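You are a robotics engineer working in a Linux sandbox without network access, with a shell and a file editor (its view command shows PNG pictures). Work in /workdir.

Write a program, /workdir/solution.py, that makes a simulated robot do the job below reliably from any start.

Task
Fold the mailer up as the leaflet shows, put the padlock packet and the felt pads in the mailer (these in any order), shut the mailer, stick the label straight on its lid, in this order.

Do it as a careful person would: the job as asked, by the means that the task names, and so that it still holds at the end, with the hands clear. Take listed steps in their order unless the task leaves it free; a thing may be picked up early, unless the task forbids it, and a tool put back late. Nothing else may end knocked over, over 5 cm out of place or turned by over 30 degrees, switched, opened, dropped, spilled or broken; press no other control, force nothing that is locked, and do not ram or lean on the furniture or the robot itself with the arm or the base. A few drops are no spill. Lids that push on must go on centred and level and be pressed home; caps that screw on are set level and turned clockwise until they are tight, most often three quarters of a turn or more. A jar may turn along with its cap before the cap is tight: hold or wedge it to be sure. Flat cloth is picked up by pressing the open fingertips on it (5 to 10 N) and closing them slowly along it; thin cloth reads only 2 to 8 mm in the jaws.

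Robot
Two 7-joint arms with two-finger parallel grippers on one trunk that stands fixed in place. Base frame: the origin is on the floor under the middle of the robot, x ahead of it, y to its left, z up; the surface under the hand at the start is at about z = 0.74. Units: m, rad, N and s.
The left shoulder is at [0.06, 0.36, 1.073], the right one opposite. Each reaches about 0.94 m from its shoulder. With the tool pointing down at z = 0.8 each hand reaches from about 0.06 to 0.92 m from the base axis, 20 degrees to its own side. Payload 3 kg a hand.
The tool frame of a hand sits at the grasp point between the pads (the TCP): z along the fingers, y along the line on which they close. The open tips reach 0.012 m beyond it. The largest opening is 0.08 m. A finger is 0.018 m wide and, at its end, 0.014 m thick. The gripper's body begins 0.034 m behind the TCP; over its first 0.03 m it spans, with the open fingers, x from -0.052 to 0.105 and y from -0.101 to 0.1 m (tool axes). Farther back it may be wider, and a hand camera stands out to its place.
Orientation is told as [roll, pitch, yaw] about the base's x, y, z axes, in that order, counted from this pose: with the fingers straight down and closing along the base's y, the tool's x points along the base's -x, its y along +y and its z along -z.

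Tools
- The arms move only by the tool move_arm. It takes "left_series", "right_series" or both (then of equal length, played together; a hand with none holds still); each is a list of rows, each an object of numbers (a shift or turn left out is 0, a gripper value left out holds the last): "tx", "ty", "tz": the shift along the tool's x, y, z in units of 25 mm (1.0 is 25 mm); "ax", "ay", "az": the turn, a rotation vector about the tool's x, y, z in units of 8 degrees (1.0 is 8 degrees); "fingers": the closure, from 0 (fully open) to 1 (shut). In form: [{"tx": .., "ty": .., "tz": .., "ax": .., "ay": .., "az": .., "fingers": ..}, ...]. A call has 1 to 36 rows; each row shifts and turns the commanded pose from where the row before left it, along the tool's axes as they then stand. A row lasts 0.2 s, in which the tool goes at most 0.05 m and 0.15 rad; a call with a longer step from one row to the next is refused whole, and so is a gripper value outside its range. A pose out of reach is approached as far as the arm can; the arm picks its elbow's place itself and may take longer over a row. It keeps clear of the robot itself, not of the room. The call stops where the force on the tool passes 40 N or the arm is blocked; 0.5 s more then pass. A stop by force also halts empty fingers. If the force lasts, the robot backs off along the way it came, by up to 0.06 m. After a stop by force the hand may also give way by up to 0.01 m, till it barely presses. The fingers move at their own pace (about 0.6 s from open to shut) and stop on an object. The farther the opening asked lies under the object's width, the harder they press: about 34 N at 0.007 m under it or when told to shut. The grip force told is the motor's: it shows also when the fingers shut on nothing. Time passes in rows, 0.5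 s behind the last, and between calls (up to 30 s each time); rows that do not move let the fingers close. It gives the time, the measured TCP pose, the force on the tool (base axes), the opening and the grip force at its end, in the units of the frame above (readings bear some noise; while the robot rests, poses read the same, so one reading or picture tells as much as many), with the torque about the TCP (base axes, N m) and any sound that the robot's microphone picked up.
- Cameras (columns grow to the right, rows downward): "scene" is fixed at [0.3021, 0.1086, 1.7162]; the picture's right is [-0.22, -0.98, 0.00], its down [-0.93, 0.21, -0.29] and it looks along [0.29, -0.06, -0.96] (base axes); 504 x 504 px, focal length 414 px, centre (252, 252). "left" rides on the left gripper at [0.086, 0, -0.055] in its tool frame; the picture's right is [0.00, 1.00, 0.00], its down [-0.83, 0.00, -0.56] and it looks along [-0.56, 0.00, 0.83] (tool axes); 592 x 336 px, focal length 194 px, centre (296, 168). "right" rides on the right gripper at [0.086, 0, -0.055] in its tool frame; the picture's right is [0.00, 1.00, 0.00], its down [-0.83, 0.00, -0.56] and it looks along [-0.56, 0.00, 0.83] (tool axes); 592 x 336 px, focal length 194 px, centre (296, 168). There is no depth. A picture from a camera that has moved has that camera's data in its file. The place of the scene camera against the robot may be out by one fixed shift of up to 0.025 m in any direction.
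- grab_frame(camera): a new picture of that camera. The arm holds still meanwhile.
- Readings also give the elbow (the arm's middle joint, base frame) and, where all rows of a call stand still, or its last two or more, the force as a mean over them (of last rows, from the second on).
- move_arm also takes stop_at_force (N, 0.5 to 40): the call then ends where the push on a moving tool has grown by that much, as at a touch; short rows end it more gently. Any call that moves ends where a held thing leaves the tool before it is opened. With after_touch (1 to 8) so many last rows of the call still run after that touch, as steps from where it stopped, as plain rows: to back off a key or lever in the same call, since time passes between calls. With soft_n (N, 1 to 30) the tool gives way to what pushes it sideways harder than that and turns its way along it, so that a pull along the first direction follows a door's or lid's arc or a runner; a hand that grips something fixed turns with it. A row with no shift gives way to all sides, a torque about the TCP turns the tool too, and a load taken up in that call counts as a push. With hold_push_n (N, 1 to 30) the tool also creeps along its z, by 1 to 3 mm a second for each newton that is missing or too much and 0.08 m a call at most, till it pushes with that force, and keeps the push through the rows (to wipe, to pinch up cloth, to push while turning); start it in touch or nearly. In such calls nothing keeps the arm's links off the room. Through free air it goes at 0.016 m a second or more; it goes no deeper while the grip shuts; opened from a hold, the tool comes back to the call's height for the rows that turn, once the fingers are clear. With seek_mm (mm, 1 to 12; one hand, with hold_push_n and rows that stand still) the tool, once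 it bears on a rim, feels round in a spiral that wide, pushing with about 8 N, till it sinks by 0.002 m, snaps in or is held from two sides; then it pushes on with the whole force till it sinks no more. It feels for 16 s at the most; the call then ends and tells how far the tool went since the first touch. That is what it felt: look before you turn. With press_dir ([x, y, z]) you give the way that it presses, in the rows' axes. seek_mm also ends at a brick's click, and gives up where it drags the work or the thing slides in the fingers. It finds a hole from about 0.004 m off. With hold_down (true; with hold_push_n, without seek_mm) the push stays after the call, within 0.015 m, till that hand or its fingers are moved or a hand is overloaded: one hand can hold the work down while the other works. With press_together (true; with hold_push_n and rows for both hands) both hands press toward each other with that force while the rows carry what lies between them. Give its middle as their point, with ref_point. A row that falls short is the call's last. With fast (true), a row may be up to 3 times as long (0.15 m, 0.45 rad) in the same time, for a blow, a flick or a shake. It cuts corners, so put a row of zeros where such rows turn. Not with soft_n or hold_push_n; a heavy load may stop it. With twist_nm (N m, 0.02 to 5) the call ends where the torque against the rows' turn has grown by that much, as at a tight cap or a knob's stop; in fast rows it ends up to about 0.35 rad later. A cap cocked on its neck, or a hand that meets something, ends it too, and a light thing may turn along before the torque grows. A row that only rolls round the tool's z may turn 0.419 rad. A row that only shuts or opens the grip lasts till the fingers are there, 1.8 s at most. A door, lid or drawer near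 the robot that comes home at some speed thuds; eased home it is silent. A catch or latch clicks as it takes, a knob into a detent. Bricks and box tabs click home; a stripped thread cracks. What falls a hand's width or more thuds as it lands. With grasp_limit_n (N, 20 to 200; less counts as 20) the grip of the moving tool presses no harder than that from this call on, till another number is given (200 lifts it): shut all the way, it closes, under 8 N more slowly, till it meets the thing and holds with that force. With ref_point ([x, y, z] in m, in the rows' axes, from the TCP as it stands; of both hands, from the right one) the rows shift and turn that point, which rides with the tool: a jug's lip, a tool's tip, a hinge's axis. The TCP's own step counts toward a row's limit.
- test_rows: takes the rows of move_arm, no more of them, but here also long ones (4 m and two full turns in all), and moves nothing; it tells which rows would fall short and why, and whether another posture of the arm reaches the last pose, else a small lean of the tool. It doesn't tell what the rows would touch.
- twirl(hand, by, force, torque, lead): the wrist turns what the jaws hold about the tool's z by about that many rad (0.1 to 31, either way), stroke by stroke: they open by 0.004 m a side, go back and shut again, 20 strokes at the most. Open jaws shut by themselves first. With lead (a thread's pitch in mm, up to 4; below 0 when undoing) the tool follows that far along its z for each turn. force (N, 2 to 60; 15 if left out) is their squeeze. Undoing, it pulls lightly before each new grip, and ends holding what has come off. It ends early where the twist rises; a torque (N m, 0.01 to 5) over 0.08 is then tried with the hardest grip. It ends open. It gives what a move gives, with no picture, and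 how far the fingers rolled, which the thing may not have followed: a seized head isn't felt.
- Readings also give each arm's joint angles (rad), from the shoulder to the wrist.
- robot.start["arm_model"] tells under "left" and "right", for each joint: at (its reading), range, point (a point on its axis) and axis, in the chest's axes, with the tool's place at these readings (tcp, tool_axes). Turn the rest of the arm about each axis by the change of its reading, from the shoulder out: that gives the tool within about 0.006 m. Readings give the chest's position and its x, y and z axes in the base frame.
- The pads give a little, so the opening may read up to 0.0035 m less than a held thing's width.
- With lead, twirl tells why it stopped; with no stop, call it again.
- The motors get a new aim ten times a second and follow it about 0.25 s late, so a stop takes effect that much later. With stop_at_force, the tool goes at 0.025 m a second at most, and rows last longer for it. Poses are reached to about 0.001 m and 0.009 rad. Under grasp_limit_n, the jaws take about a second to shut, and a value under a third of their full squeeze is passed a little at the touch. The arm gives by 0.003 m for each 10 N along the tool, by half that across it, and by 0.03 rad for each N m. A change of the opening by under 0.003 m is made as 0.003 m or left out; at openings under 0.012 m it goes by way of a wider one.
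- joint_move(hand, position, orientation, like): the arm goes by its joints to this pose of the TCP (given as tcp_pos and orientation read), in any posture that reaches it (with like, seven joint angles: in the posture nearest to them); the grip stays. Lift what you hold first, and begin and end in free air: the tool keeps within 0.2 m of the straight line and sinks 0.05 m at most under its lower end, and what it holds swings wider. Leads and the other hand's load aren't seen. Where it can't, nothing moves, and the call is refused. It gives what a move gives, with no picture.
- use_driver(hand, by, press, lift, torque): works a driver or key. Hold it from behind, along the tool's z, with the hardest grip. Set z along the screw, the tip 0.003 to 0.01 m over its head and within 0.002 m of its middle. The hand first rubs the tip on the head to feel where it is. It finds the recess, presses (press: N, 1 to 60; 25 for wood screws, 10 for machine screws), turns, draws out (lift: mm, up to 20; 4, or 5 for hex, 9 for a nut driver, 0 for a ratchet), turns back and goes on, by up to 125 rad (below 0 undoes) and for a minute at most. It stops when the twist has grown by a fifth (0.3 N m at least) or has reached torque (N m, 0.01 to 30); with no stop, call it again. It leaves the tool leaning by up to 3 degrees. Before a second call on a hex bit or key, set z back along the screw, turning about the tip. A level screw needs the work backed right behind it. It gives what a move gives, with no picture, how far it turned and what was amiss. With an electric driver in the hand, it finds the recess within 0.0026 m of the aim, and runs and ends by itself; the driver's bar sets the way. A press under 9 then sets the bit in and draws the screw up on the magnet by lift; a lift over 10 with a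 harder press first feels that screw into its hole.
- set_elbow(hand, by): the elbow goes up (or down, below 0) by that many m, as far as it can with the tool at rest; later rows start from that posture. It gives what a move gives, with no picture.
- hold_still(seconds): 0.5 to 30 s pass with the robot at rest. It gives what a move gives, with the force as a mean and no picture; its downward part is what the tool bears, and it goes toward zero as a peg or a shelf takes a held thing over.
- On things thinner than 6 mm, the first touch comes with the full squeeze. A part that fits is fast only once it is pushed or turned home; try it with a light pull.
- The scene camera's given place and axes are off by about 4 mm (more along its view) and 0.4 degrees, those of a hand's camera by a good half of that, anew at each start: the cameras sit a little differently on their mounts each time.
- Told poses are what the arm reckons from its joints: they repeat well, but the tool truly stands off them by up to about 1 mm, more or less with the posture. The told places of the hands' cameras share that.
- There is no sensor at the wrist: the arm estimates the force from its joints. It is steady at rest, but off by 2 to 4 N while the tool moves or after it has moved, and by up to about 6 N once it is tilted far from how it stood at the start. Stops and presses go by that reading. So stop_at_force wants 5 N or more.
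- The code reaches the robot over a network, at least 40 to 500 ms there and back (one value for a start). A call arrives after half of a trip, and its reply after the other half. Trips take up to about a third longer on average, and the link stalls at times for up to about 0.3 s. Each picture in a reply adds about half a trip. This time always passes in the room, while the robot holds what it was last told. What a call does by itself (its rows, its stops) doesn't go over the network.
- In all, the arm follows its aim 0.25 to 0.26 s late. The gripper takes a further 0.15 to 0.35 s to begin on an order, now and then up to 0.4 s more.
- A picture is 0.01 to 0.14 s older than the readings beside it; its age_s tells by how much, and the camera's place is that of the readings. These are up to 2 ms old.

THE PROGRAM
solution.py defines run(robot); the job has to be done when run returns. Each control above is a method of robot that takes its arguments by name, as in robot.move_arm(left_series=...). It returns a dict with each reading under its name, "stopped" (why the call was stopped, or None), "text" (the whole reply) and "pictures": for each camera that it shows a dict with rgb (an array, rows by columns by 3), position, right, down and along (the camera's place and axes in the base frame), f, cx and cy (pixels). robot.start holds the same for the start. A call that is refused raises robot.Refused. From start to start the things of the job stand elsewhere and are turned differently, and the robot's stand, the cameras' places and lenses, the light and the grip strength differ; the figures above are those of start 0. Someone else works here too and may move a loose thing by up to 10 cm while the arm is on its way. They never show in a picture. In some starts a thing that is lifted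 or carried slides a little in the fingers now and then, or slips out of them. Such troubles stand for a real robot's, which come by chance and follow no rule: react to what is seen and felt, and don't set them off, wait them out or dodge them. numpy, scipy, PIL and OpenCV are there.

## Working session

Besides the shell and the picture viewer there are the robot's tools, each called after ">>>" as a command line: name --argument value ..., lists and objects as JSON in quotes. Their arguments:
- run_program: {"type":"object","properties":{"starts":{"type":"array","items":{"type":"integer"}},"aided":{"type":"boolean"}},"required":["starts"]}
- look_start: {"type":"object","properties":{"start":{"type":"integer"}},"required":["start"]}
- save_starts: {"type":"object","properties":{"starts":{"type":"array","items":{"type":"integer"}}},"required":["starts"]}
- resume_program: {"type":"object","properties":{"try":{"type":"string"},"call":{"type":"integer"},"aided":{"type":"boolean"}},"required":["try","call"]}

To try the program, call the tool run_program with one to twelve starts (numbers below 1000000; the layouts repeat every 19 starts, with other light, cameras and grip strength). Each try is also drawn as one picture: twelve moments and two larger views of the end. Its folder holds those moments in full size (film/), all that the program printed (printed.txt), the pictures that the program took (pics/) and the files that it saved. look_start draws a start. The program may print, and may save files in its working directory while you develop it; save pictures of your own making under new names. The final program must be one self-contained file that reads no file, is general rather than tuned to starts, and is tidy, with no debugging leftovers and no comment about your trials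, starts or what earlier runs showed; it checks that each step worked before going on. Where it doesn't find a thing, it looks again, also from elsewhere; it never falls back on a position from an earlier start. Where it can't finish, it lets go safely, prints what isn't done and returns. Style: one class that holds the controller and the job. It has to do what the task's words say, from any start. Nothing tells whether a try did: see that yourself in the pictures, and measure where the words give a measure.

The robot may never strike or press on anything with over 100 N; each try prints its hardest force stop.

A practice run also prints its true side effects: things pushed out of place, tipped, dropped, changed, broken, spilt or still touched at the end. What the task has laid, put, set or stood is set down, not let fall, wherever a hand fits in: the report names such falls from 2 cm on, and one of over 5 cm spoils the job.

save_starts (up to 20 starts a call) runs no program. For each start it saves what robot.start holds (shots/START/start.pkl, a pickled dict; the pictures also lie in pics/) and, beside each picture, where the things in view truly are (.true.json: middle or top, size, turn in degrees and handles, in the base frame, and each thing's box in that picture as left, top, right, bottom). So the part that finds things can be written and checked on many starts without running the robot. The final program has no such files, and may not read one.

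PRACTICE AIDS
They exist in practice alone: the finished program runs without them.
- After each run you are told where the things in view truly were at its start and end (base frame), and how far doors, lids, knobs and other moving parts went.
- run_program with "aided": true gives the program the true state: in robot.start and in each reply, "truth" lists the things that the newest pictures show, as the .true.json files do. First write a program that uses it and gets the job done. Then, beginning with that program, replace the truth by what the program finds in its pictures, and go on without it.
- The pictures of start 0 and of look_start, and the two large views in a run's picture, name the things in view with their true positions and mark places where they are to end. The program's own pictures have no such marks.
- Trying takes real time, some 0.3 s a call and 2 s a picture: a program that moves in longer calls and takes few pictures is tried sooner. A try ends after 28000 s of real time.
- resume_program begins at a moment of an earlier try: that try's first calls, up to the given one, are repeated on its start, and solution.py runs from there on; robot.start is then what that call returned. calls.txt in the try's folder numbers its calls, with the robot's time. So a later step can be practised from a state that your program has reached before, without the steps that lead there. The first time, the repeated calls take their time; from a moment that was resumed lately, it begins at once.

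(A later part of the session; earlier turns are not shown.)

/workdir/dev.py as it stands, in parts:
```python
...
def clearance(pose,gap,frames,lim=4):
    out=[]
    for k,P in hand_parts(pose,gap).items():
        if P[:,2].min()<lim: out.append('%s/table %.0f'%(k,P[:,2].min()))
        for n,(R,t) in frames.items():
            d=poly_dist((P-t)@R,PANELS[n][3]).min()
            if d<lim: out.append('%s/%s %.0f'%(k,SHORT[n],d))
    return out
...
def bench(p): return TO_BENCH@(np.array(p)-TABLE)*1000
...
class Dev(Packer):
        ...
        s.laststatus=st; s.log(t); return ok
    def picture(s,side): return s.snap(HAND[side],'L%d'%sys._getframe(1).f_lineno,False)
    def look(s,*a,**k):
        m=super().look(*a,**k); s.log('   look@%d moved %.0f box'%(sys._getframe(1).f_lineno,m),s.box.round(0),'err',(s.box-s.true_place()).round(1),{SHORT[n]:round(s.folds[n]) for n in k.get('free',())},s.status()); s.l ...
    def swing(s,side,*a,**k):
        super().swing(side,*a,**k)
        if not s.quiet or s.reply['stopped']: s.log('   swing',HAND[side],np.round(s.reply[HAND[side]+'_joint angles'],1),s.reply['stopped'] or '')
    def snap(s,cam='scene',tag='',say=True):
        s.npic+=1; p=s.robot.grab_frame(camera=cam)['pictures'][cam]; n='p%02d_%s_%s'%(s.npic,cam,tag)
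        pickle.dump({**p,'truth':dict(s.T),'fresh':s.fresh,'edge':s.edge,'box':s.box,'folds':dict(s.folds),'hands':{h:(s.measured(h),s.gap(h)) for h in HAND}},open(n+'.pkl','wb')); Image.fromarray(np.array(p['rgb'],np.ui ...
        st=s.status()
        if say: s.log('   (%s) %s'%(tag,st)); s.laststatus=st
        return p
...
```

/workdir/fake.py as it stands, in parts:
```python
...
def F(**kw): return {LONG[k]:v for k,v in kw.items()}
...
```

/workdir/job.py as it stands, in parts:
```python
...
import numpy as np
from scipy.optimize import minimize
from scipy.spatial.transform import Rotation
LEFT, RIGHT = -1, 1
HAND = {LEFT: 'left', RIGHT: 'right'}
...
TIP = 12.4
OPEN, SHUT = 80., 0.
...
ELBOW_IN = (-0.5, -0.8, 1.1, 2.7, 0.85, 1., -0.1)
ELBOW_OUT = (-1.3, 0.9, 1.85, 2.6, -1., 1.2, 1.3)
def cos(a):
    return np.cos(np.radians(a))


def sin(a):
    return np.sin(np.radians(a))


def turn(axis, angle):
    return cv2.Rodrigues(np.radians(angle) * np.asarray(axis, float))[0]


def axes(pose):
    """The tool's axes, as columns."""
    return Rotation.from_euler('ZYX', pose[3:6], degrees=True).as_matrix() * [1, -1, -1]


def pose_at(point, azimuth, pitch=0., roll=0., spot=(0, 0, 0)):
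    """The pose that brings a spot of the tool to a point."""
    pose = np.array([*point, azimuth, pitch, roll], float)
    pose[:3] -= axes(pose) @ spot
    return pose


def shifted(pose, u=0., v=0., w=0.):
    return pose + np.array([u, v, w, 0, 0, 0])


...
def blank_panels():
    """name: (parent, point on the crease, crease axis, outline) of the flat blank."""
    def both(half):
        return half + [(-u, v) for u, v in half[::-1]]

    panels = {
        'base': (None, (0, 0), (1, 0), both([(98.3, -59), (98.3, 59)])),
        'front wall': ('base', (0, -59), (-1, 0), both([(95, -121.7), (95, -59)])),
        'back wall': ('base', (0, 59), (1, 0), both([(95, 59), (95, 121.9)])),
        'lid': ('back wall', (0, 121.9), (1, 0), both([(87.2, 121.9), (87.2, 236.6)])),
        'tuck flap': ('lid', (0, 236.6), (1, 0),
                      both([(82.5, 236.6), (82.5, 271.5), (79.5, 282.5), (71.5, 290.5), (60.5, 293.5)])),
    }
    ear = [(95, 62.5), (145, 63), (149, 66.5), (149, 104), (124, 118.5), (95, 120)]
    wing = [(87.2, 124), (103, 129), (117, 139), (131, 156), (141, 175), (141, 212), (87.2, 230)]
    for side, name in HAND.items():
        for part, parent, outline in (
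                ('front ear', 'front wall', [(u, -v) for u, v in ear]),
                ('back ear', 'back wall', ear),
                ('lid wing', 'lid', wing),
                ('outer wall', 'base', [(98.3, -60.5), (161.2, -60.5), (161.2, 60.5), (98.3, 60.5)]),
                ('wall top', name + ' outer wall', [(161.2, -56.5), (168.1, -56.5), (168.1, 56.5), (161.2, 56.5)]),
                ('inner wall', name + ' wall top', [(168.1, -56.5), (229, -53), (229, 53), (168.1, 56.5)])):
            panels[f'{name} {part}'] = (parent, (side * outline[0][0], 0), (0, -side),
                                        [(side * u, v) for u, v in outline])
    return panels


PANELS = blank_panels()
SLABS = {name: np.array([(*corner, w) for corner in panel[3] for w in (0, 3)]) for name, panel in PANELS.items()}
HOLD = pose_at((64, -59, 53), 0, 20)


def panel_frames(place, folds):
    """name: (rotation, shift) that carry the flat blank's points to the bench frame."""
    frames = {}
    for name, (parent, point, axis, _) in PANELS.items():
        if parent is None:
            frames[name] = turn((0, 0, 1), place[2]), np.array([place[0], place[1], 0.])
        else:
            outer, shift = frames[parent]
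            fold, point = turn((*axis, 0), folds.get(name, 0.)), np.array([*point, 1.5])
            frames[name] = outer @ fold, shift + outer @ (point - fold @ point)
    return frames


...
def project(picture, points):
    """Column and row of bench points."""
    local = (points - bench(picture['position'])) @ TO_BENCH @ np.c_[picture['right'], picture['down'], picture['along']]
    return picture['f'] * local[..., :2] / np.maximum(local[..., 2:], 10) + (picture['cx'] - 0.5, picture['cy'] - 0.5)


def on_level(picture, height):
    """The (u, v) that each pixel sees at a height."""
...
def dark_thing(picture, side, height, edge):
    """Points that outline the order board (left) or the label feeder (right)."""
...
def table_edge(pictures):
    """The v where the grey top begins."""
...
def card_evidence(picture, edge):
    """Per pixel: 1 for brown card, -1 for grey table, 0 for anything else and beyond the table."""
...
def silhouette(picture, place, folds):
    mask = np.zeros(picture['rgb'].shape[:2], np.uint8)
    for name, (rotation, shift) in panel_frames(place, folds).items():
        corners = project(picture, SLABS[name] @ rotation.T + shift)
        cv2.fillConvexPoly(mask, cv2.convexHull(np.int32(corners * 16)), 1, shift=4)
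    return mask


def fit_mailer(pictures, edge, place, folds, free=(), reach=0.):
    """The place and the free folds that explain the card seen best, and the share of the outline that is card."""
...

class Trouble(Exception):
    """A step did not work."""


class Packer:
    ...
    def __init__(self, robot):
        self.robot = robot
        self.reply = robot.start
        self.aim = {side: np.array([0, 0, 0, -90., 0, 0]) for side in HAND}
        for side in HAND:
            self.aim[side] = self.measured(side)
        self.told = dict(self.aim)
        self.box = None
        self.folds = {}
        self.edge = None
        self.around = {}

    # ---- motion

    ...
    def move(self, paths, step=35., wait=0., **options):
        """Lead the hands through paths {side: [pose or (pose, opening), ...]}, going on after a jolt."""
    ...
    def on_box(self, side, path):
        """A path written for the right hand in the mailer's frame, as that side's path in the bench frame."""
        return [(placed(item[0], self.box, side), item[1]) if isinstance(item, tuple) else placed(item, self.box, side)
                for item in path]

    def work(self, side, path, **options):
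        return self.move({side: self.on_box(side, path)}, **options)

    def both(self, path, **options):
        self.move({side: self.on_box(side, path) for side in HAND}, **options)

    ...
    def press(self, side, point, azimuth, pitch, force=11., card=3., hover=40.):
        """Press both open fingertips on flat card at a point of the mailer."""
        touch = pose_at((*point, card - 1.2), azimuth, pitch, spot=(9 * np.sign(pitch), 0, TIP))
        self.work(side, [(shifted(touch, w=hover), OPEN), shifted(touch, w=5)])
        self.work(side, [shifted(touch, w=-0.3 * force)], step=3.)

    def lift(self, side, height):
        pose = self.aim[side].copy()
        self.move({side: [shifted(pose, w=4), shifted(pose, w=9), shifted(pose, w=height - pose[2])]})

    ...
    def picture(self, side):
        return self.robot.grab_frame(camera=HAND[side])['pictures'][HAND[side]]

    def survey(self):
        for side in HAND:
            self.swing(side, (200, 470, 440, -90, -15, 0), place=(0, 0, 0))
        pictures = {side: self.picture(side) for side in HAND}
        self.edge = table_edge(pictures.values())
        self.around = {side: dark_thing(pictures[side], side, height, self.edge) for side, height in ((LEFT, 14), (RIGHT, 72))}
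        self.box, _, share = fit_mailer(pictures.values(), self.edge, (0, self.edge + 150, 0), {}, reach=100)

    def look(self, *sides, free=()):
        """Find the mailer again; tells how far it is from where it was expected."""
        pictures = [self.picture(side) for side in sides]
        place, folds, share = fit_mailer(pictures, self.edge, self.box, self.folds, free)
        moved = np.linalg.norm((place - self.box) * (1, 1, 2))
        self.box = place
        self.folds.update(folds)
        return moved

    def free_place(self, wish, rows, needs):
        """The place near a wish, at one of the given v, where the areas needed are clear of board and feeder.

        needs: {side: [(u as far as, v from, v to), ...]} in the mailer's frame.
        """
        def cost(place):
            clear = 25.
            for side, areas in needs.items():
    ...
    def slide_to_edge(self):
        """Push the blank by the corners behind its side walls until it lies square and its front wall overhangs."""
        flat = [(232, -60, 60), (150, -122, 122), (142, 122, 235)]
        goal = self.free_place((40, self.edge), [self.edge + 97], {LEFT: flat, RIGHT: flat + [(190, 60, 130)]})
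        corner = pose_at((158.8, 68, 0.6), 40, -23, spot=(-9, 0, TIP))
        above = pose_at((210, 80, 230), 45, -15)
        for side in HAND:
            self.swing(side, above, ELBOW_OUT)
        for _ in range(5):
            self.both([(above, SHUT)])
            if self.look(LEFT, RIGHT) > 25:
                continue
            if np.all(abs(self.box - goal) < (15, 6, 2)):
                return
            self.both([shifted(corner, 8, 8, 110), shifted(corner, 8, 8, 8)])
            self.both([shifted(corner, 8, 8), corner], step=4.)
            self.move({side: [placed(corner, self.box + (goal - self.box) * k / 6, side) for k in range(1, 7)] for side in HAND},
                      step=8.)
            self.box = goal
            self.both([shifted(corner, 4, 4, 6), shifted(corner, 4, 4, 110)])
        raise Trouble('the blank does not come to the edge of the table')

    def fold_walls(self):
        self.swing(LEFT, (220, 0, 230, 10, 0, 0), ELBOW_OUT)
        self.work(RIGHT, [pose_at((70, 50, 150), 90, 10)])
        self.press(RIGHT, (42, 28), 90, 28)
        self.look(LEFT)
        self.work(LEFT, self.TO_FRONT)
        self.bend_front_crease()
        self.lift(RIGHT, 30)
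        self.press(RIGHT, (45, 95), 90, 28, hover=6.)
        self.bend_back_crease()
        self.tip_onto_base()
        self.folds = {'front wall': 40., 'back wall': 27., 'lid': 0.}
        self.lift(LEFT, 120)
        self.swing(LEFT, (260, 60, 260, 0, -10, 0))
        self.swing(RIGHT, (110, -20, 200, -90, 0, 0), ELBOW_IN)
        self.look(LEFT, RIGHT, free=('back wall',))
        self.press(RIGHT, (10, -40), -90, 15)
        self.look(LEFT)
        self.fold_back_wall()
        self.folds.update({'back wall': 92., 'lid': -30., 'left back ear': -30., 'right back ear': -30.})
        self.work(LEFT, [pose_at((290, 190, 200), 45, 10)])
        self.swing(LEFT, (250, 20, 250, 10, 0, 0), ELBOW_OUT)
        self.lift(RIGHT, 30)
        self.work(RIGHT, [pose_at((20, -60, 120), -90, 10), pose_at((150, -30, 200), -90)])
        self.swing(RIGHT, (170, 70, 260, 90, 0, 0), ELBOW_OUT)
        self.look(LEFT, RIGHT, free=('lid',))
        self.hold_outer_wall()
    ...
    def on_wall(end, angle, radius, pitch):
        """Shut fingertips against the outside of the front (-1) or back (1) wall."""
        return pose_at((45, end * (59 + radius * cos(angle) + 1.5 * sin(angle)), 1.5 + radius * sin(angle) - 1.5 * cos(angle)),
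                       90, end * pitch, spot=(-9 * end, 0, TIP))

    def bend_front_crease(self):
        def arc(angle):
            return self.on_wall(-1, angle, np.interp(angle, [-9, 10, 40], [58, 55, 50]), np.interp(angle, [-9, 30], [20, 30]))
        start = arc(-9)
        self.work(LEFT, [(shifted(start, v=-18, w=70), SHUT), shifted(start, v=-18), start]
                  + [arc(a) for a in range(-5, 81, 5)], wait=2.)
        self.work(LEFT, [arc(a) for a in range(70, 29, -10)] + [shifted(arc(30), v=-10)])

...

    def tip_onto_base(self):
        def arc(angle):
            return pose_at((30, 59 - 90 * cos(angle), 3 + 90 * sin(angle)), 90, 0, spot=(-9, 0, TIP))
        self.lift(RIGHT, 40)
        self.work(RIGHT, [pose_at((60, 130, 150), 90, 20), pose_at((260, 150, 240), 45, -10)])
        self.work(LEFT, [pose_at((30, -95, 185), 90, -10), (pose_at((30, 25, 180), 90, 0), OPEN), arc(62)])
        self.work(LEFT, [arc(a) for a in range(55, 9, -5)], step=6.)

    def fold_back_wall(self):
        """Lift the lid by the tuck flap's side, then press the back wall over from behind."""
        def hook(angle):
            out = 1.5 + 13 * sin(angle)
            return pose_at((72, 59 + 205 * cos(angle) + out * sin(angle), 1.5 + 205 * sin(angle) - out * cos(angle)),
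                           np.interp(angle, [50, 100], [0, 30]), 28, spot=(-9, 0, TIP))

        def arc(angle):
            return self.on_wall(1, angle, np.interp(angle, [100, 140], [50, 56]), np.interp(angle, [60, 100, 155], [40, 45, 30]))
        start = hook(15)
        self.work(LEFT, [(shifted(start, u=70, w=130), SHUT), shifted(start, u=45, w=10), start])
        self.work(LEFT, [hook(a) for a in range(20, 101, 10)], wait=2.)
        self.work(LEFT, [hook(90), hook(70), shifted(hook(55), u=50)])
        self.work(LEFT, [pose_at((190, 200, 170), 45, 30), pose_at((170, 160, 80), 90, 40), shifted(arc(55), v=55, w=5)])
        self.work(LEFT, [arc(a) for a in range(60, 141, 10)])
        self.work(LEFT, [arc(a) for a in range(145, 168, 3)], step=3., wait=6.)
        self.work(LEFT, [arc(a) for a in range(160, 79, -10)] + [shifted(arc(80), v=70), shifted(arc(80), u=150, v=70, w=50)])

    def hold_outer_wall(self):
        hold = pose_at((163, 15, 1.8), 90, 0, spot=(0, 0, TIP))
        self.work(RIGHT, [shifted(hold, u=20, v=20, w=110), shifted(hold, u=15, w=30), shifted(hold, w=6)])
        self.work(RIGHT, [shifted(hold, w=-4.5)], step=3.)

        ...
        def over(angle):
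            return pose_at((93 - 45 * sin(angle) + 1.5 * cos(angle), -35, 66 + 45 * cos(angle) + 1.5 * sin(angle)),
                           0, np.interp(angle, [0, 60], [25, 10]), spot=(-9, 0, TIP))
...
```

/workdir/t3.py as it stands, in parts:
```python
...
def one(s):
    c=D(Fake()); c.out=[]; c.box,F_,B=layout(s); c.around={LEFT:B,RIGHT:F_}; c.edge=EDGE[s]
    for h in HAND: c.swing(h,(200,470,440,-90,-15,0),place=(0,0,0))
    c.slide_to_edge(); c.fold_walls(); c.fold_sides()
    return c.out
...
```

```bash
cd /workdir; ./logs 036 250
```

```text
#### /workdir/runs/036_start12
== survey  box[-0 -1 1|-0] t0: call 4, t=4
edge 312.0
   look@387 moved 3 box [ 32. 457.  16.] err [-0.4 -1.5  0.6] {}  box[1 1 1|-1] t0
   look@387 moved 2 box [ 38. 409.  -0.] err [-0.6 -1.7 -0.1] {}  box[1 2 1|0] t0
== slide_to_edge  box[1 2 1|0] t0: call 16, t=28
   look@403 moved 5 box [ 40. 405.  -1.] err [ 0.6 -6.  -0.7] {}  box[-1 6 1|1] t0
== bend_front_crease  box[-2 9 1|-0] t0: call 25, t=50
== bend_back_crease  box[-2 9 2|-0] t0: call 31, t=64
== tip_onto_base  box[-2 9 2|-0] t0: call 35, t=76
   look@414 moved 10 box [ 38. 414.  -1.] err [-0.2  0.3 -0.3] {'BW': -2}  box[0 -0 2|0] t0
   look@416 moved 3 box [ 39. 412.  -1.] err [ 0.7 -2.2 -0.3] {}  box[-1 2 1|0] t0
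== fold_back_wall  box[-1 2 1|0] t0: call 51, t=120
   look@424 moved 21 box [ 40. 431.   4.] err [ 1.6 16.7  4.8] {'LID': -110}  box[-3 -17 2|-5] t0
== hold_outer_wall  box[-3 -17 2|-5] t0: call 60, t=138
   look@426 moved 30 box [ 37. 457.  11.] err [-0.7 42.7 12. ] {}  box[-8 -42 2|-12] t0
== fold_front_wall  box[-8 -42 2|-12] t0: call 66, t=159
#### /workdir/runs/036_start14
== survey  box[-0 -0 1|0] t0: call 4, t=3
edge 310.0
   look@387 moved 1 box [ 30. 486.  -1.] err [-0.   1.2 -0.4] {}  box[0 -1 1|0] t0
   look@387 moved 2 box [ 40. 409.   0.] err [0.  0.5 0.1] {}  box[-0 -1 2|-0] t0
== slide_to_edge  box[-0 -1 2|-0] t0: call 16, t=25
   look@403 moved 3 box [ 38. 411.   0.] err [-1.7  2.6  0. ] {}  box[2 -3 1|-0] t0
== bend_front_crease FW=40 box[1 1 1|-1] t0: call 25, t=46
== bend_back_crease BW=28 FW=40 box[-0 9 30|-1] t29: call 31, t=59
== tip_onto_base BW=27 FW=40 box[-0 1 8|-1] t6: call 35, t=71
   look@414 moved 3 box [ 40. 412.  -1.] err [ 1.6  1.3 -0.3] {'BW': 27} BW=27 FW=40 box[-2 -1 1|0] t0
   look@416 moved 2 box [ 38. 412.  -2.] err [ 0.2  0.3 -0.7] {} BW=27 FW=40 box[-0 -0 1|1] t0
 97.1 fold_back_wa:499 L[-165 165 82] {body/LID 0, body/lWG 0} STOP row 15 (right hand): the force on the tool passed its limit at 40 N (
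        BW=41 FW=39 box[6 -7 1|-4] t0
 98.5 fold_back_wa:499 L[-117 165 71] {body/lWG 0} R[13 -35 17] F[4 2 3] {cam/FW 0, f+/base 0, f-/base 0} STOP row 3 (right hand): the force on the tool passed its limit at 40 N (t
        BW=36 FW=38 box[22 -27 2|-15] t0
100.8 fold_back_wa:500 L[-49 162 56] {body/TF 2} STOP row 2 (right hand): the force on the tool passed its limit at 40 N (t
        LID=-2 BW=32 FW=37 box[33 -63 1|-25] t0
102.3 fold_back_wa:500 L[-48 103 52] {body/LID 1, body/lWG 0} R[12 -37 18] {f+/base 0, f-/base 1, f-/BW 0} STOP row 4 (right hand): the force on the tool passed its limit at 40 N (t
        BW=23 FW=36 box[33 -90 2|-26] t0
== fold_back_wall BW=19 FW=36 box[32 -89 1|-26] t0: call 55, t=118
   look@424 moved 65 box [ 66. 446.  22.] err [ -2.2 123.5  50.3] {'LID': -1} BW=25 ~FW=36 box[-45 -115 2|-50] t0
== hold_outer_wall BW=26 ~FW=36 box[-65 -114 28|-51] t26: call 64, t=136
   look@426 moved 68 box [ 84. 400.  -1.] err [34.7 84.  28.4] {} BW=26 ~FW=36 box[-34 -84 28|-28] t26
== fold_front_wall BW=10 FW=41 box[-42 -82 11|-30] t9: call 70, t=157
#### /workdir/runs/036_start8
== survey  box[0 -0 1|0] t0: call 4, t=3
edge 210.0
   look@387 moved 2 box [ 48. 366. -13.] err [ 1.9  0.1 -0.4] {}  box[-2 -1 1|0] t0
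   look@387 moved 2 box [ 41. 308.   0.] err [ 1.3 -0.2  0.1] {}  box[-1 0 2|-0] t0
== slide_to_edge  box[-1 0 2|-0] t0: call 16, t=26
   look@403 moved 2 box [ 39. 308.  -0.] err [-0.6  0.2 -0.2] {}  box[1 -0 1|0] t0
 38.0 bend_front_c:464 L[-45 -147 20] | left hand out of reach, : row 8 (row 8: the arm would meet the robot's body; short by 0.02 m and 0.0 rad)
 38.9 bend_front_c:464 L[-45 -146 19] | left hand out of reach, : row 1 (row 1: the arm would meet the robot's body; short by 0.027 m and 0.0 rad)
 40.0 bend_front_c:464 L[-45 -133 6] {f+/table -9, f-/table -9} STOP row 3 (right hand): the force on the tool passed its limit at 40 N (t
         box[1 4 2|-1] t0
== bend_front_crease FW=35 box[1 7 1|-2] t0: call 27, t=48
== bend_back_crease BW=26 FW=35 box[-0 14 27|-3] t26: call 33, t=60
== tip_onto_base BW=25 FW=35 box[-0 7 4|-2] t3: call 37, t=72
   look@414 moved 40 box [ 48. 347.   2.] err [ 8.7 25.5  4.2] {'BW': -6} BW=24 FW=35 box[-10 -25 27|-4] t25
   look@416 moved 34 box [ 42. 315.  -4.] err [ 2.7 -5.9 -2.2] {} BW=23 FW=35 box[-3 6 1|2] t0
 98.3 fold_back_wa:499 L[-169 169 85] F[-6 1 2] STOP row 15 (right hand): the force on the tool passed its limit at 40 N (
        BW=37 FW=34 box[9 -12 1|-7] t0
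 99.5 fold_back_wa:499 L[-118 165 72] R[19 -3 17] {f+/base 0, f-/base 0} STOP row 3 (right hand): the force on the tool passed its limit at 40 N (t
        BW=34 FW=34 box[12 -27 2|-19] t0
106.7 fold_back_wa:501 L[-47 27 25] {cam/lBE 0, cam/lWG 0} ARMS -1 body/l7 STOP row 12 (right hand): the force on the tool passed its limit at 40 N (
        LID=-2 BW=30 FW=34 box[11 -30 2|-28] t0
115.6 fold_back_wa:502 L[-47 49 52] {cam/lWG 0} STOP row 7 (right hand): the force on the tool passed its limit at 40 N (t
        BW=30 FW=34 box[10 -27 2|-30] t0
== fold_back_wall LID=-2 BW=29 FW=34 box[10 -26 1|-30] t0: call 56, t=119
   look@424 moved 58 box [ 88. 344. -15.] err [37.7 55.6 18.9] {'LID': -92} LID=-2 BW=32 ~FW=34 box[-22 -64 2|-19] t0
136.9 hold_outer_w:506 R[183 32 112] F[2 3 -2] LIM r q4=3.03 | right hand out of reach, : row 6 (row 6: the arm would meet the robot's body; short by 0.016 m and 0.0 rad)
137.7 hold_outer_w:506 R[183 32 113] F[2 3 -2] LIM r q4=3.03 | right hand out of reach, : row 1 (row 1: the arm would meet the robot's body; short by 0.032 m and 0.0 rad)
== hold_outer_wall LID=-2 BW=32 ~FW=34 box[-22 -64 2|-19] t0: call 66, t=146
   look@426 moved 50 box [ 61. 309. -27.] err [11.3 20.5  7.2] {} LID=-2 BW=32 ~FW=34 box[-1 -23 2|-7] t0
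== fold_front_wall LID=-2 BW=33 FW=27 box[4 9 2|-10] t0: call 72, t=167
#### /workdir/runs/036_start9
== survey  box[-0 -0 1|-0] t0: call 4, t=4
edge 308.0
   look@387 moved 5 box [ 76. 477.  32.] err [4.8 0.7 0.5] {}  box[-4 2 1|-0] t0
   look@387 moved 6 box [126. 404.   0.] err [ 5.5 -1.6  0.1] {}  box[-6 2 1|-0] t0
== slide_to_edge  box[-6 2 1|-0] t0: call 16, t=29
   look@403 moved 2 box [125. 403.  -1.] err [ 5.4 -2.8 -0.6] {}  box[-5 3 1|1] t0
== bend_front_crease FW=36 box[-6 8 1|-1] t0: call 25, t=52
== bend_back_crease FW=36 BW=26 box[-8 15 28|-1] t26: call 31, t=66
== tip_onto_base FW=36 BW=25 box[-7 8 6|-1] t4: call 35, t=78
   look@414 moved 10 box [116. 407.  -2.] err [-1.7 -4.3 -0.1] {'BW': 26} FW=36 BW=25 box[1 4 1|0] t0
   look@416 moved 8 box [124. 408.  -2.] err [ 6.  -2.5  0.1] {} FW=36 BW=25 box[-6 2 1|-0] t0
106.0 fold_back_wa:499 L[-137 161 73] F[8 4 -0] {body/LID 1, body/lWG 0} STOP row 15 (right hand): the force on the tool passed its limit at 40 N (
        FW=35 BW=35 box[10 -24 1|-11] t0
107.6 fold_back_wa:499 L[-98 168 70] R[4 -38 18] {cam/FW 0, f+/base 1, f-/base 0} STOP row 3 (right hand): the force on the tool passed its limit at 40 N (t
        FW=35 BW=32 box[17 -29 1|-22] t0
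108.9 fold_back_wa:499 L[-74 165 62] F[3 -3 -0] {body/lWG 0} R[5 -38 18] {cam/FW 0, f+/base 1, f-/base 1} STOP row 2 (right hand): the force on the tool passed its limit at 40 N (t
        FW=35 BW=33 box[19 -39 2|-27] t0
111.2 fold_back_wa:500 L[-50 152 58] {body/LID 1, body/TF 0} STOP row 2 (right hand): the force on the tool passed its limit at 40 N (t
        LID=-2 FW=34 BW=32 box[21 -59 1|-28] t0
112.6 fold_back_wa:500 L[-49 131 58] R[1 -40 18] F[1 1 4] {f+/base 0, f-/base 1, f-/BW 0} STOP row 3 (right hand): the force on the tool passed its limit at 40 N (t
        FW=34 BW=22 box[23 -93 2|-28] t0
== fold_back_wall FW=34 BW=20 box[23 -91 1|-28] t0: call 56, t=129
   look@424 moved 60 box [153. 441.  19.] err [  9.2 122.8  48.8] {'LID': -4} ~FW=34 BW=27 box[-48 -113 2|-49] t0
146.0 hold_outer_w:506 R[175 15 40] STOP row 9 (right hand): the force on the tool passed its limit at 40 N (t
        ~FW=34 BW=28 box[-46 -110 29|-49] t28
147.2 hold_outer_w:506 L[-265 86 250] R[174 17 37] STOP row 1 (right hand): the force on the tool passed its limit at 46 N (t
148.4 hold_outer_w:506 L[-265 86 250] R[175 18 36] STOP row 1 (right hand): the force on the tool passed its limit at 44 N (t
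149.6 hold_outer_w:506 L[-265 86 250] R[174 18 36] STOP row 1 (right hand): the force on the tool passed its limit at 45 N (t
EXC Trouble('the arm is held up') [('f', 8), ('fold_walls', 425), ('wrap', 82), ('hold_outer_wall', 506), ('work', 301), ('move', 293)]
   (exc) ~FW=34 BW=28 box[-46 -110 29|-49] t28
```

```bash
cd /workdir; ls runs/036_start12/*.png; cat > ov.py <<'E'
import sys,pickle; from job import *; import dev
from PIL import Image
def truth(p):
    T=p['truth']; m=T['mailer']; pl=np.r_[bench(m['centre'])[:2],(m['yaw']+270)%360-180]
    return pl,{k[7:]:x['now'] for k,x in T.items() if 'now' in x and k[7:] in PANELS}
def draw(p,place,folds,S=1.5,base=None):
    im=cv2.resize(np.array(p['rgb'] if base is None else base,np.uint8),None,fx=S,fy=S,interpolation=cv2.INTER_CUBIC)
    for n,(R,t) in panel_frames(place,folds).items():
        c=project(p,np.array([(*x,1.5) for x in PANELS[n][3]])@R.T+t); cv2.polylines(im,[np.int32(((c+.5)*S-.5)*16)],True,(0,255,0),1,cv2.LINE_AA,4)
    return im
if __name__=='__main__':
    rows=[]
    for f in sys.argv[1:]:
        p=pickle.load(open(f,'rb')); pl,fo=truth(p); e=card_evidence(p,p['edge'])
        rows.append(np.hstack([draw(p,pl,fo),draw(p,pl,fo,base=np.dstack([127+e*127]*3))]))
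    Image.fromarray(np.vstack(rows)).save('v/a.png')
E
python3 ov.py runs/036_start12/p07*.pkl runs/036_start9/p07*.pkl
```

```text
runs/036_start12/film.png
runs/036_start12/p01_left_L347.png
runs/036_start12/p02_right_L347.png
runs/036_start12/p03_left_L354.png
runs/036_start12/p04_right_L354.png
runs/036_start12/p05_left_L354.png
runs/036_start12/p06_right_L354.png
runs/036_start12/p07_left_L354.png
runs/036_start12/p08_left_L354.png
runs/036_start12/p09_right_L354.png
runs/036_start12/p10_left_L354.png
runs/036_start12/p11_left_L354.png
runs/036_start12/p12_right_L354.png
runs/036_start12/p13_left_L354.png
```

View /workdir/v/a.png

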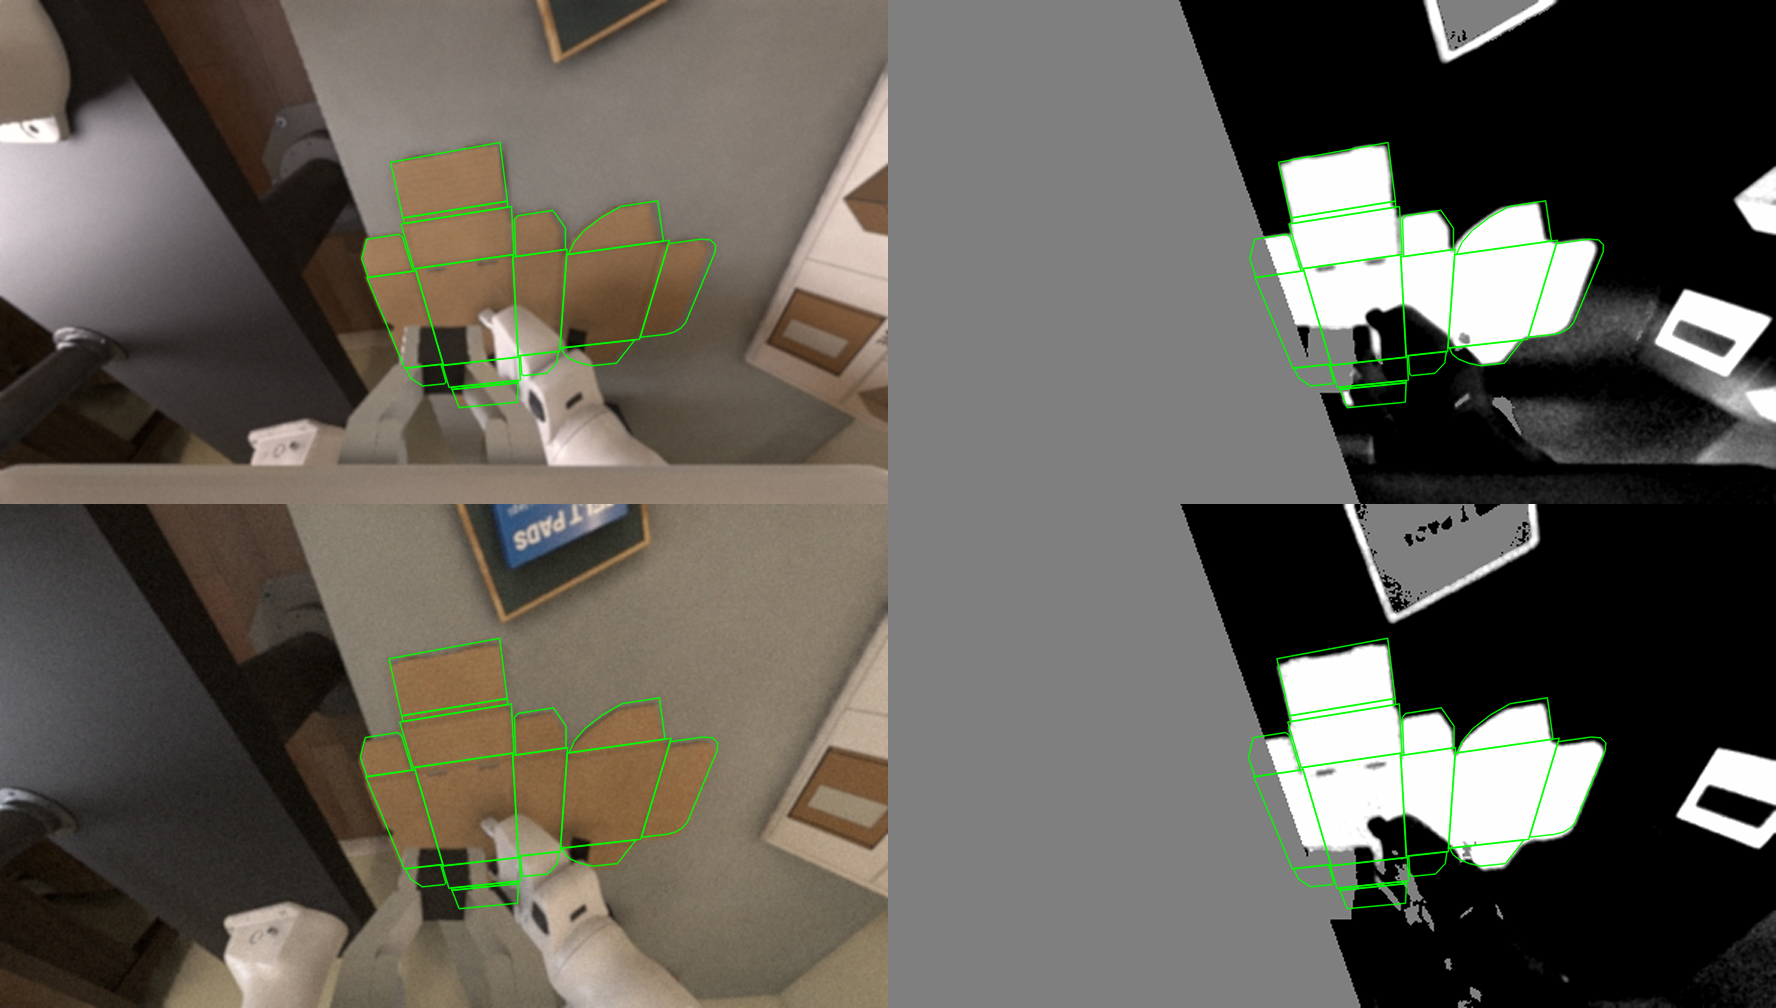

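```bash
cd /workdir; export OMP_NUM_THREADS=1 OPENBLAS_NUM_THREADS=1; ls -d runs/03[3-6]*; cat > t9.py <<'E'
import sys,pickle,glob,time; from job import *; from ov import truth
from scipy.optimize import least_squares
from scipy.ndimage import map_coordinates
def remounted(picture, error):
    """The picture with its camera shifted (mm) and turned (degrees) along its own axes."""
    frame = np.c_[picture['right'], picture['down'], picture['along']]
    return {**picture, 'position': picture['position'] + frame @ error[:3] / 1000,
            **dict(zip(('right', 'down', 'along'), (frame @ turn(error[3:], 1)).T))}
def mount_errors(views, edge, place):
    spread = np.r_[20, 20, 5, [2.5, 2.5, 3, 0.25, 0.25, 0.25] * 2]
    x=np.zeros(15)
    for blur in (3,1.5):
        marks = []
        for side, picture in views:
            seen = card_evidence(picture, edge)
            p=remounted(picture,(x*spread)[3:].reshape(2,6)[int(side>0)]); pl=place+(x*spread)[:3]
            mask = silhouette(p, pl, {})
            near = np.ones((int(4*blur)+1,)*2)
            rim = (mask > cv2.erode(mask, np.ones((3, 3)))) & (cv2.dilate(seen, near) > 0.9) & (cv2.erode(seen, near) < -0.9) & (cv2.blur(abs(seen),near.shape)>.6)
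            marks.append((side, picture, cv2.GaussianBlur(seen, (0, 0), blur), (np.insert(on_level(p, 1.5)[rim] - pl[:2],2,1.5,axis=1)) @ turn((0, 0, 1), pl[2])))
        def misfit(x):
            g=x*spread; pl=place+g[:3]; out=[x*W]
            for side,picture,seen,points in marks:
                px=project(remounted(picture,g[3:].reshape(2,6)[int(side>0)]),points@turn((0,0,1),pl[2]).T+(*pl[:2],0))
                out.append(map_coordinates(seen,px.T[::-1],order=1))
            return np.concatenate(out)
        x=least_squares(misfit,x,loss='soft_l1',f_scale=0.3,max_nfev=20).x
    g=x*spread
    return place+g[:3],dict(zip(HAND,g[3:].reshape(2,6)))
W=float(sys.argv[1]) if len(sys.argv)>1 else 0.5
for run in sorted(glob.glob('runs/036_*')):
    P=[(LEFT if 'left' in f else RIGHT,pickle.load(open(f,'rb'))) for f in sorted(glob.glob(run+'/p0*.pkl'))]
    edge=P[3][1]['edge']; tp,_=truth(P[3][1]); pl=fit_mailer([p for _,p in P[2:4]],edge,tp,{})[0]
    t=time.time(); pc,E=mount_errors(P[:4],edge,pl); print(run,(pl-tp).round(1),(pc-tp).round(1),E[LEFT].round(1),E[RIGHT].round(1),'%.1fs'%(time.time()-t))
    for ix in ([2],[3],[4],[5],[4,5],[6]):
        tp,fo=truth(P[ix[-1]][1])
        print('    ',ix,(fit_mailer([P[i][1] for i in ix],edge,tp+(3,3,1),fo)[0]-tp).round(1),(fit_mailer([remounted(P[i][1],E[P[i][0]]) for i in ix],edge,tp+(3,3,1),fo)[0]-tp).round(1))
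E
timeout 500 python3 t9.py
```

```text
runs/033_start14
runs/034_start11
runs/034_start8
runs/034_start9
runs/035_start12
runs/035_start8
runs/035_start9
runs/036_start12
runs/036_start14
runs/036_start8
runs/036_start9
runs/036_start12 [ 0.2 -1.4  0.5] [-0.3 -0.9  0.5] [ 0.2 -1.1 -7.5 -0.1  0.1  0. ] [ 0.5 -0.1 -1.5 -0.   0.  -0.2] 0.5s
     [2] [-0.4 -4.   0.8] [ 0.2 -1.3  0.4]
     [3] [-1.  -0.8  0.3] [-0.6 -0.9  0.6]
     [4] [-1.9 -4.9 -0.3] [ 0.3 -0.7 -0.2]
     [5] [-0.4 -0.  -0.4] [-0.9 -0.6 -0.2]
     [4, 5] [-0.6 -1.7 -0.1] [-0.7 -0.7 -0.1]
     [6] [ 0.6 -6.6 -0.7] [-1.1 -1.7 -0.5]
runs/036_start14 [-0.1  1.3 -0.5] [-0.4  0.6 -0.3] [ 0.   0.9  5.2  0.  -0.1 -0.1] [-0.4  0.2 -1.3  0.1  0.1  0. ] 0.6s
     [2] [ 1.5  2.5 -0.4] [-0.4  0.1 -0.5]
     [3] [-0.7  0.3 -0.3] [-0.4  0.5 -0.2]
     [4] [1.1 2.4 0. ] [-0.4  0.   0.2]
     [5] [-0.5 -0.5  0.1] [0.2 0.1 0.3]
     [4, 5] [0.1 1.  0. ] [-0.3  0.2  0.1]
     [6] [-2.1  1.8 -0.2] [-1.  -0.6 -0.3]
runs/036_start8 [ 1.8  0.1 -0.4] [ 0.   0.6 -0.2] [ 0.3 -0.4  3.5 -0.  -0.  -0.2] [ 0.1  0.6 -1.4  0.  -0.  -0.2] 0.5s
     [2] [ 1.9  0.1 -0.4] [ 0.2  0.6 -0. ]
     [3] [ 0.7  0.5 -0.4] [-0.1 -0.1 -0.1]
     [4] [1.1 0.  0. ] [0.  0.  0.1]
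     [5] [ 0.5 -1.1  0. ] [-0.1 -0.6  0.3]
     [4, 5] [ 1.3 -0.4 -0. ] [-0.4 -0.5  0.1]
     [6] [-0.5  0.4 -0.1] [-1.  -1.6 -0.2]
runs/036_start9 [4.5 0.7 0.5] [ 0.6 -0.1  0.2] [ 0.8 -3.4 -1.1  0.1  0.1 -0. ] [-1.5  3.4  1.5 -0.  -0.3 -0.1] 0.5s
     [2] [ 4.8 -2.8  0.3] [ 0.7 -0.2  0.3]
     [3] [5.  3.  0.4] [ 1.  -0.1  0.4]
     [4] [ 3.1 -4.4 -0.3] [ 2.2 -0.6 -0.1]
     [5] [ 5.5  0.4 -0.1] [ 0.6 -0.3  0. ]
     [4, 5] [ 5.2 -1.8  0.1] [ 0.8 -0.2 -0.1]
     [6] [ 6.  -2.  -0.3] [ 1.6 -0.7 -0.5]
```

```bash
cd /workdir; export OMP_NUM_THREADS=1 OPENBLAS_NUM_THREADS=1; python3 - <<'E'
s=open('job.py').read()
def rep(a,b,n=1):
    global s
    assert s.count(a)>=1,a
    s=s.replace(a,b)
rep("from scipy.optimize import minimize","from scipy.ndimage import map_coordinates\nfrom scipy.optimize import least_squares, minimize")
rep("'base': (None, (0, 0), (1, 0),","'base': (None, (0, 59), (-1, 0),")
rep('''    frames = {}
    for name, (parent, point, axis, _) in PANELS.items():
        if parent is None:
            frames[name] = turn((0, 0, 1), place[2]), np.array([place[0], place[1], 0.])
        else:
            outer, shift = frames[parent]
            fold, point = turn((*axis, 0), folds.get(name, 0.)), np.array([*point, 1.5])
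            frames[name] = outer @ fold, shift + outer @ (point - fold @ point)
    return frames
''','''    frames, table = {}, (turn((0, 0, 1), place[2]), np.array([place[0], place[1], 0.]))
    for name, (parent, point, axis, _) in PANELS.items():
        outer, shift = frames.get(parent, table)
        fold, point = turn((*axis, 0), folds.get(name, 0.)), np.array([*point, 1.5])
        frames[name] = outer @ fold, shift + outer @ (point - fold @ point)
    return frames
''')
rep('''class Trouble(Exception):''','''def remounted(picture, error):
    """The picture with its camera shifted and turned along its own axes."""
    frame = np.c_[picture['right'], picture['down'], picture['along']]
    return {**picture, 'position': picture['position'] + frame @ error[:3] / 1000,
            **dict(zip(('right', 'down', 'along'), (frame @ turn(error[3:], 1)).T))}


def mount_errors(views, edge, place):
    """How each hand's camera sits off its told place, from views (side, picture) of the flat blank."""
    def unpack(guess):
        return place + guess[:3] * (20, 20, 5), dict(zip(HAND, guess[3:].reshape(2, 6) * (2.5, 2.5, 5, 0.25, 0.25, 0.25)))

    def misfit(guess):
        (u, v, yaw), errors = unpack(guess)
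        return np.concatenate([guess / 2] + [
            map_coordinates(seen, project(remounted(picture, errors[side]), rim @ turn((0, 0, 1), yaw).T + (u, v, 0)).T[::-1], order=1)
            for (side, picture), (seen, rim) in zip(views, marks)])

    guess = np.zeros(15)
    for blur in (3., 1.5):
        (u, v, yaw), errors = unpack(guess)
        marks, near = [], np.ones((int(4 * blur) + 1,) * 2)
        for side, picture in views:
            picture = remounted(picture, errors[side])
            seen, mask = card_evidence(picture, edge), silhouette(picture, (u, v, yaw), {})
            rim = ((mask > cv2.erode(mask, None)) & (cv2.dilate(seen, near) > 0.9) & (cv2.erode(seen, near) < -0.9)
                   & (cv2.blur(abs(seen), near.shape) > 0.6))
            rim = np.insert(on_level(picture, 1.5)[rim] - (u, v), 2, 1.5, axis=1) @ turn((0, 0, 1), yaw)
            marks.append((cv2.GaussianBlur(seen, (0, 0), blur), rim))
        guess = least_squares(misfit, guess, loss='soft_l1', f_scale=0.3, max_nfev=20).x
    return unpack(guess)[1]


class Trouble(Exception):''')
rep("        self.around = {}\n","        self.around = {}\n        self.mount = {side: np.zeros(6) for side in HAND}\n")
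rep("return self.robot.grab_frame(camera=HAND[side])['pictures'][HAND[side]]","return remounted(self.robot.grab_frame(camera=HAND[side])['pictures'][HAND[side]], self.mount[side])")
a=s.index("    def survey(self):"); b=s.index("    def look(self")
s=s[:a]+'''    def survey(self):
        """Find the table's edge, the blank and what stands around it, and trim the cameras on the blank."""
        for attempt in range(4):
            for side in HAND:
                self.swing(side, (200, 470 + 30 * attempt, 440, -90, -15, 0), place=(0, 0, 0))
            high = {side: self.picture(side) for side in HAND}
            self.edge = table_edge(high.values())
            place, _, share = fit_mailer(high.values(), self.edge, (0, self.edge + 150, 0), {}, reach=100)
            if share < 0.8:
                continue
            for side in HAND:
                self.swing(side, ABOVE_CORNER, ELBOW_OUT, place)
            near = {side: self.picture(side) for side in HAND}
            self.box = fit_mailer(near.values(), self.edge, place, {})[0]
            if np.all(abs(self.box - place) < (12, 12, 2)):
                break
        else:
            raise Trouble('the blank is not found')
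        self.mount = mount_errors([*high.items(), *near.items()], self.edge, self.box)
        high = {side: remounted(high[side], self.mount[side]) for side in HAND}
        self.edge = table_edge(high.values())
        self.around = {side: dark_thing(high[side], side, height, self.edge) for side, height in ((LEFT, 14), (RIGHT, 72))}

'''+s[b:]
rep('''        above = pose_at((210, 80, 230), 45, -15)
        for side in HAND:
            self.swing(side, above, ELBOW_OUT)
''','')
rep("self.both([(above, SHUT)])","self.both([(ABOVE_CORNER, SHUT)])")
rep("HOLD = pose_at((64, -59, 53), 0, 20)\n","HOLD = pose_at((64, -59, 53), 0, 20)\nABOVE_CORNER = pose_at((210, 80, 230), 45, -15)\n")
rep('''        self.swing(LEFT, (220, 0, 230, 10, 0, 0), ELBOW_OUT)
        self.work(RIGHT, [pose_at((70, 50, 150), 90, 10)])
''','''        self.move({LEFT: self.on_box(LEFT, [pose_at((220, 0, 230), 10)]), RIGHT: self.on_box(RIGHT, [pose_at((70, 50, 150), 90, 10)])})
''')
rep('''        self.tip_onto_base()
        self.folds = {'front wall': 40., 'back wall': 27., 'lid': 0.}
        self.lift(LEFT, 120)
        self.swing(LEFT, (260, 60, 260, 0, -10, 0))
        self.swing(RIGHT, (110, -20, 200, -90, 0, 0), ELBOW_IN)
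        self.look(LEFT, RIGHT, free=('back wall',))
        self.press(RIGHT, (10, -40), -90, 15)
        self.look(LEFT)
''','''        self.folds = {'base': 27., 'front wall': 38., 'back wall': 27., 'lid': 0.}
        self.lift(RIGHT, 40)
        self.move({LEFT: self.on_box(LEFT, [pose_at((80, -105, 170), 80, -15), pose_at((170, -20, 240), 30)]),
                   RIGHT: self.on_box(RIGHT, [pose_at((70, 130, 150), 90, 20), pose_at((200, 100, 240), 45, -10)])})
        self.swing(LEFT, (260, 60, 260, 0, -10, 0))
        self.swing(RIGHT, (90, 0, 220, -90, 0, 0), ELBOW_IN)
        self.look(LEFT, RIGHT, free=('base', 'back wall'))
        self.tip_onto_base()
        self.folds['base'] = 0.
        self.look(LEFT, free=('back wall',))
''')
a=s.index("    def tip_onto_base(self):"); b=s.index("    def hold_outer_wall")
s=s[:a]+'''    def tip_onto_base(self):
        def arc(angle):
            return pose_at((10, 59 - 99 * cos(angle), 3 + 99 * sin(angle)), -90, np.interp(angle, [5, 30], [15, 0]), spot=(9, 0, TIP))
        self.work(RIGHT, [(shifted(arc(45), w=80), OPEN), arc(45)])
        self.work(RIGHT, [arc(a) for a in range(40, 4, -5)], step=6.)
        self.press(RIGHT, (10, -40), -90, 15, hover=6.)

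    def fold_back_wall(self):
        """Lift the lid by the tuck flap's side, slide down behind it and press the back wall over."""
        def hook(angle, radius=205.):
            azimuth = np.interp(angle, [40, 90], [0, 90])
            out = 1.5 + 14 * sin(angle) * cos(azimuth)
            point = (np.interp(radius, [50, 205], [45, 72]), 59 + radius * cos(angle) + out * sin(angle),
                     1.5 + radius * sin(angle) - out * cos(angle))
            return pose_at(point, azimuth, np.interp(angle, [40, 90], [28, 42]), spot=(-9, 0, TIP))

        def arc(angle):
            return self.on_wall(1, angle, np.interp(angle, [100, 140], [50, 56]), np.interp(angle, [60, 100, 155], [40, 45, 30]))
        start = hook(self.folds['back wall'] - 11)
        self.work(LEFT, [(shifted(start, u=70, w=130), SHUT), shifted(start, u=45, w=10), start])
        self.work(LEFT, [hook(a) for a in range(25, 91, 5)] + [hook(90, radius) for radius in range(180, 59, -20)])
        self.work(LEFT, [arc(a) for a in range(90, 141, 10)])
        self.work(LEFT, [arc(a) for a in range(145, 168, 3)], step=3., wait=6.)
        self.work(LEFT, [arc(a) for a in range(160, 79, -10)] + [shifted(arc(80), v=70), shifted(arc(80), u=150, v=70, w=50)])

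'''+s[b:]
rep('''np.interp(angle, [-9, 10, 40], [58, 55, 50]), np.interp(angle, [-9, 30], [20, 30]))''','''np.interp(angle, [-9, 10, 40], [57, 55, 50]), np.interp(angle, [-9, 30], [20, 30]))''')
rep('''        self.work(LEFT, [(shifted(start, v=-18, w=70), SHUT), shifted(start, v=-18), start]
''','''        outside = self.on_wall(-1, -9, 70, 13)
        self.work(LEFT, [(shifted(outside, w=70), SHUT), outside, start]
''')
open('job.py','w').write(s)
s=open('dev.py').read()
rep("def picture(s,side): return s.snap(HAND[side],'L%d'%sys._getframe(1).f_lineno,False)","def picture(s,side): return remounted(s.snap(HAND[side],'L%d'%sys._getframe(1).f_lineno,False),s.mount[side])")
rep("'edge':s.edge,","'edge':s.edge,'mount':s.mount,")
open('dev.py','w').write(s)
s=open('t3.py').read()
rep("    for h in HAND: c.swing(h,(200,470,440,-90,-15,0),place=(0,0,0))","    for h in HAND: c.swing(h,ABOVE_CORNER,ELBOW_OUT)")
open('t3.py','w').write(s)
E
cat > t10.py <<'E'
from fake import *
import dev
def hook(angle, radius=205.):
    azimuth = np.interp(angle, [40, 90], [0, 90])
    out = 1.5 + 14 * sin(angle) * cos(azimuth)
    point = (np.interp(radius, [50, 205], [45, 72]), 59 + radius * cos(angle) + out * sin(angle),1.5 + radius * sin(angle) - out * cos(angle))
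    return pose_at(point, azimuth, np.interp(angle, [40, 90], [28, 42]), spot=(-9, 0, TIP))
for a,r in [(a,205) for a in range(30,91,10)]+[(90,r) for r in range(180,59,-30)]:
    print(a,r,dev.clearance(hook(a,r),0,panel_frames((0,0,0),F(BW=a-3,LID=4)),10))
E
python3 t10.py; timeout 500 python3 t3.py 8 9 12 6 0 17
```

```text
30 205 ['f+/TF 0', 'f-/TF 0']
40 205 ['f+/TF 0', 'f-/TF 0']
50 205 ['f+/TF 0', 'f-/TF 2']
60 205 ['f+/TF 0', 'f-/TF 7']
70 205 ['f+/TF 0', 'f-/TF 7']
80 205 ['f+/TF 1', 'f-/TF 3']
90 205 ['f+/TF 0', 'f-/TF 0']
90 180 ['f+/LID 2', 'f+/TF 0', 'f+/rWG 8', 'f-/LID 2', 'f-/TF 0']
90 150 ['block/TF 6', 'f+/LID 0', 'f-/LID 0']
90 120 ['block/TF 5', 'f+/LID 0', 'f-/LID 0']
90 90 ['block/LID 5', 'f+/LID 0', 'f-/LID 0']
90 60 ['block/LID 4', 'f+/BW 0', 'f+/LID 1', 'f-/BW 0', 'f-/LID 1']
slide_to_edg:436 1 9{l:f+/board 5}
slide_to_edg:437 1 9{l:f+/board 4 l:f-/board 7}
fold_walls:468 1 8{r:q4}
fold_back_wa:547 2 8{arms 7 l6/l7} 6{arms 7 l6/l7}
roll_inner_w:618 12 8{arms 6 body/l7} 8{arms 3 l7/body} 9{arms 6 body/l7} 9{arms 3 l7/body} 12{arms 6 body/l7} 12{arms 3 l7/body} 6{arms 6 body/l7} 6{arms 3 l7/body} 0{arms 6 body/l7} 0{arms 3 l7/body} 17{arms 6 body/l7}
```

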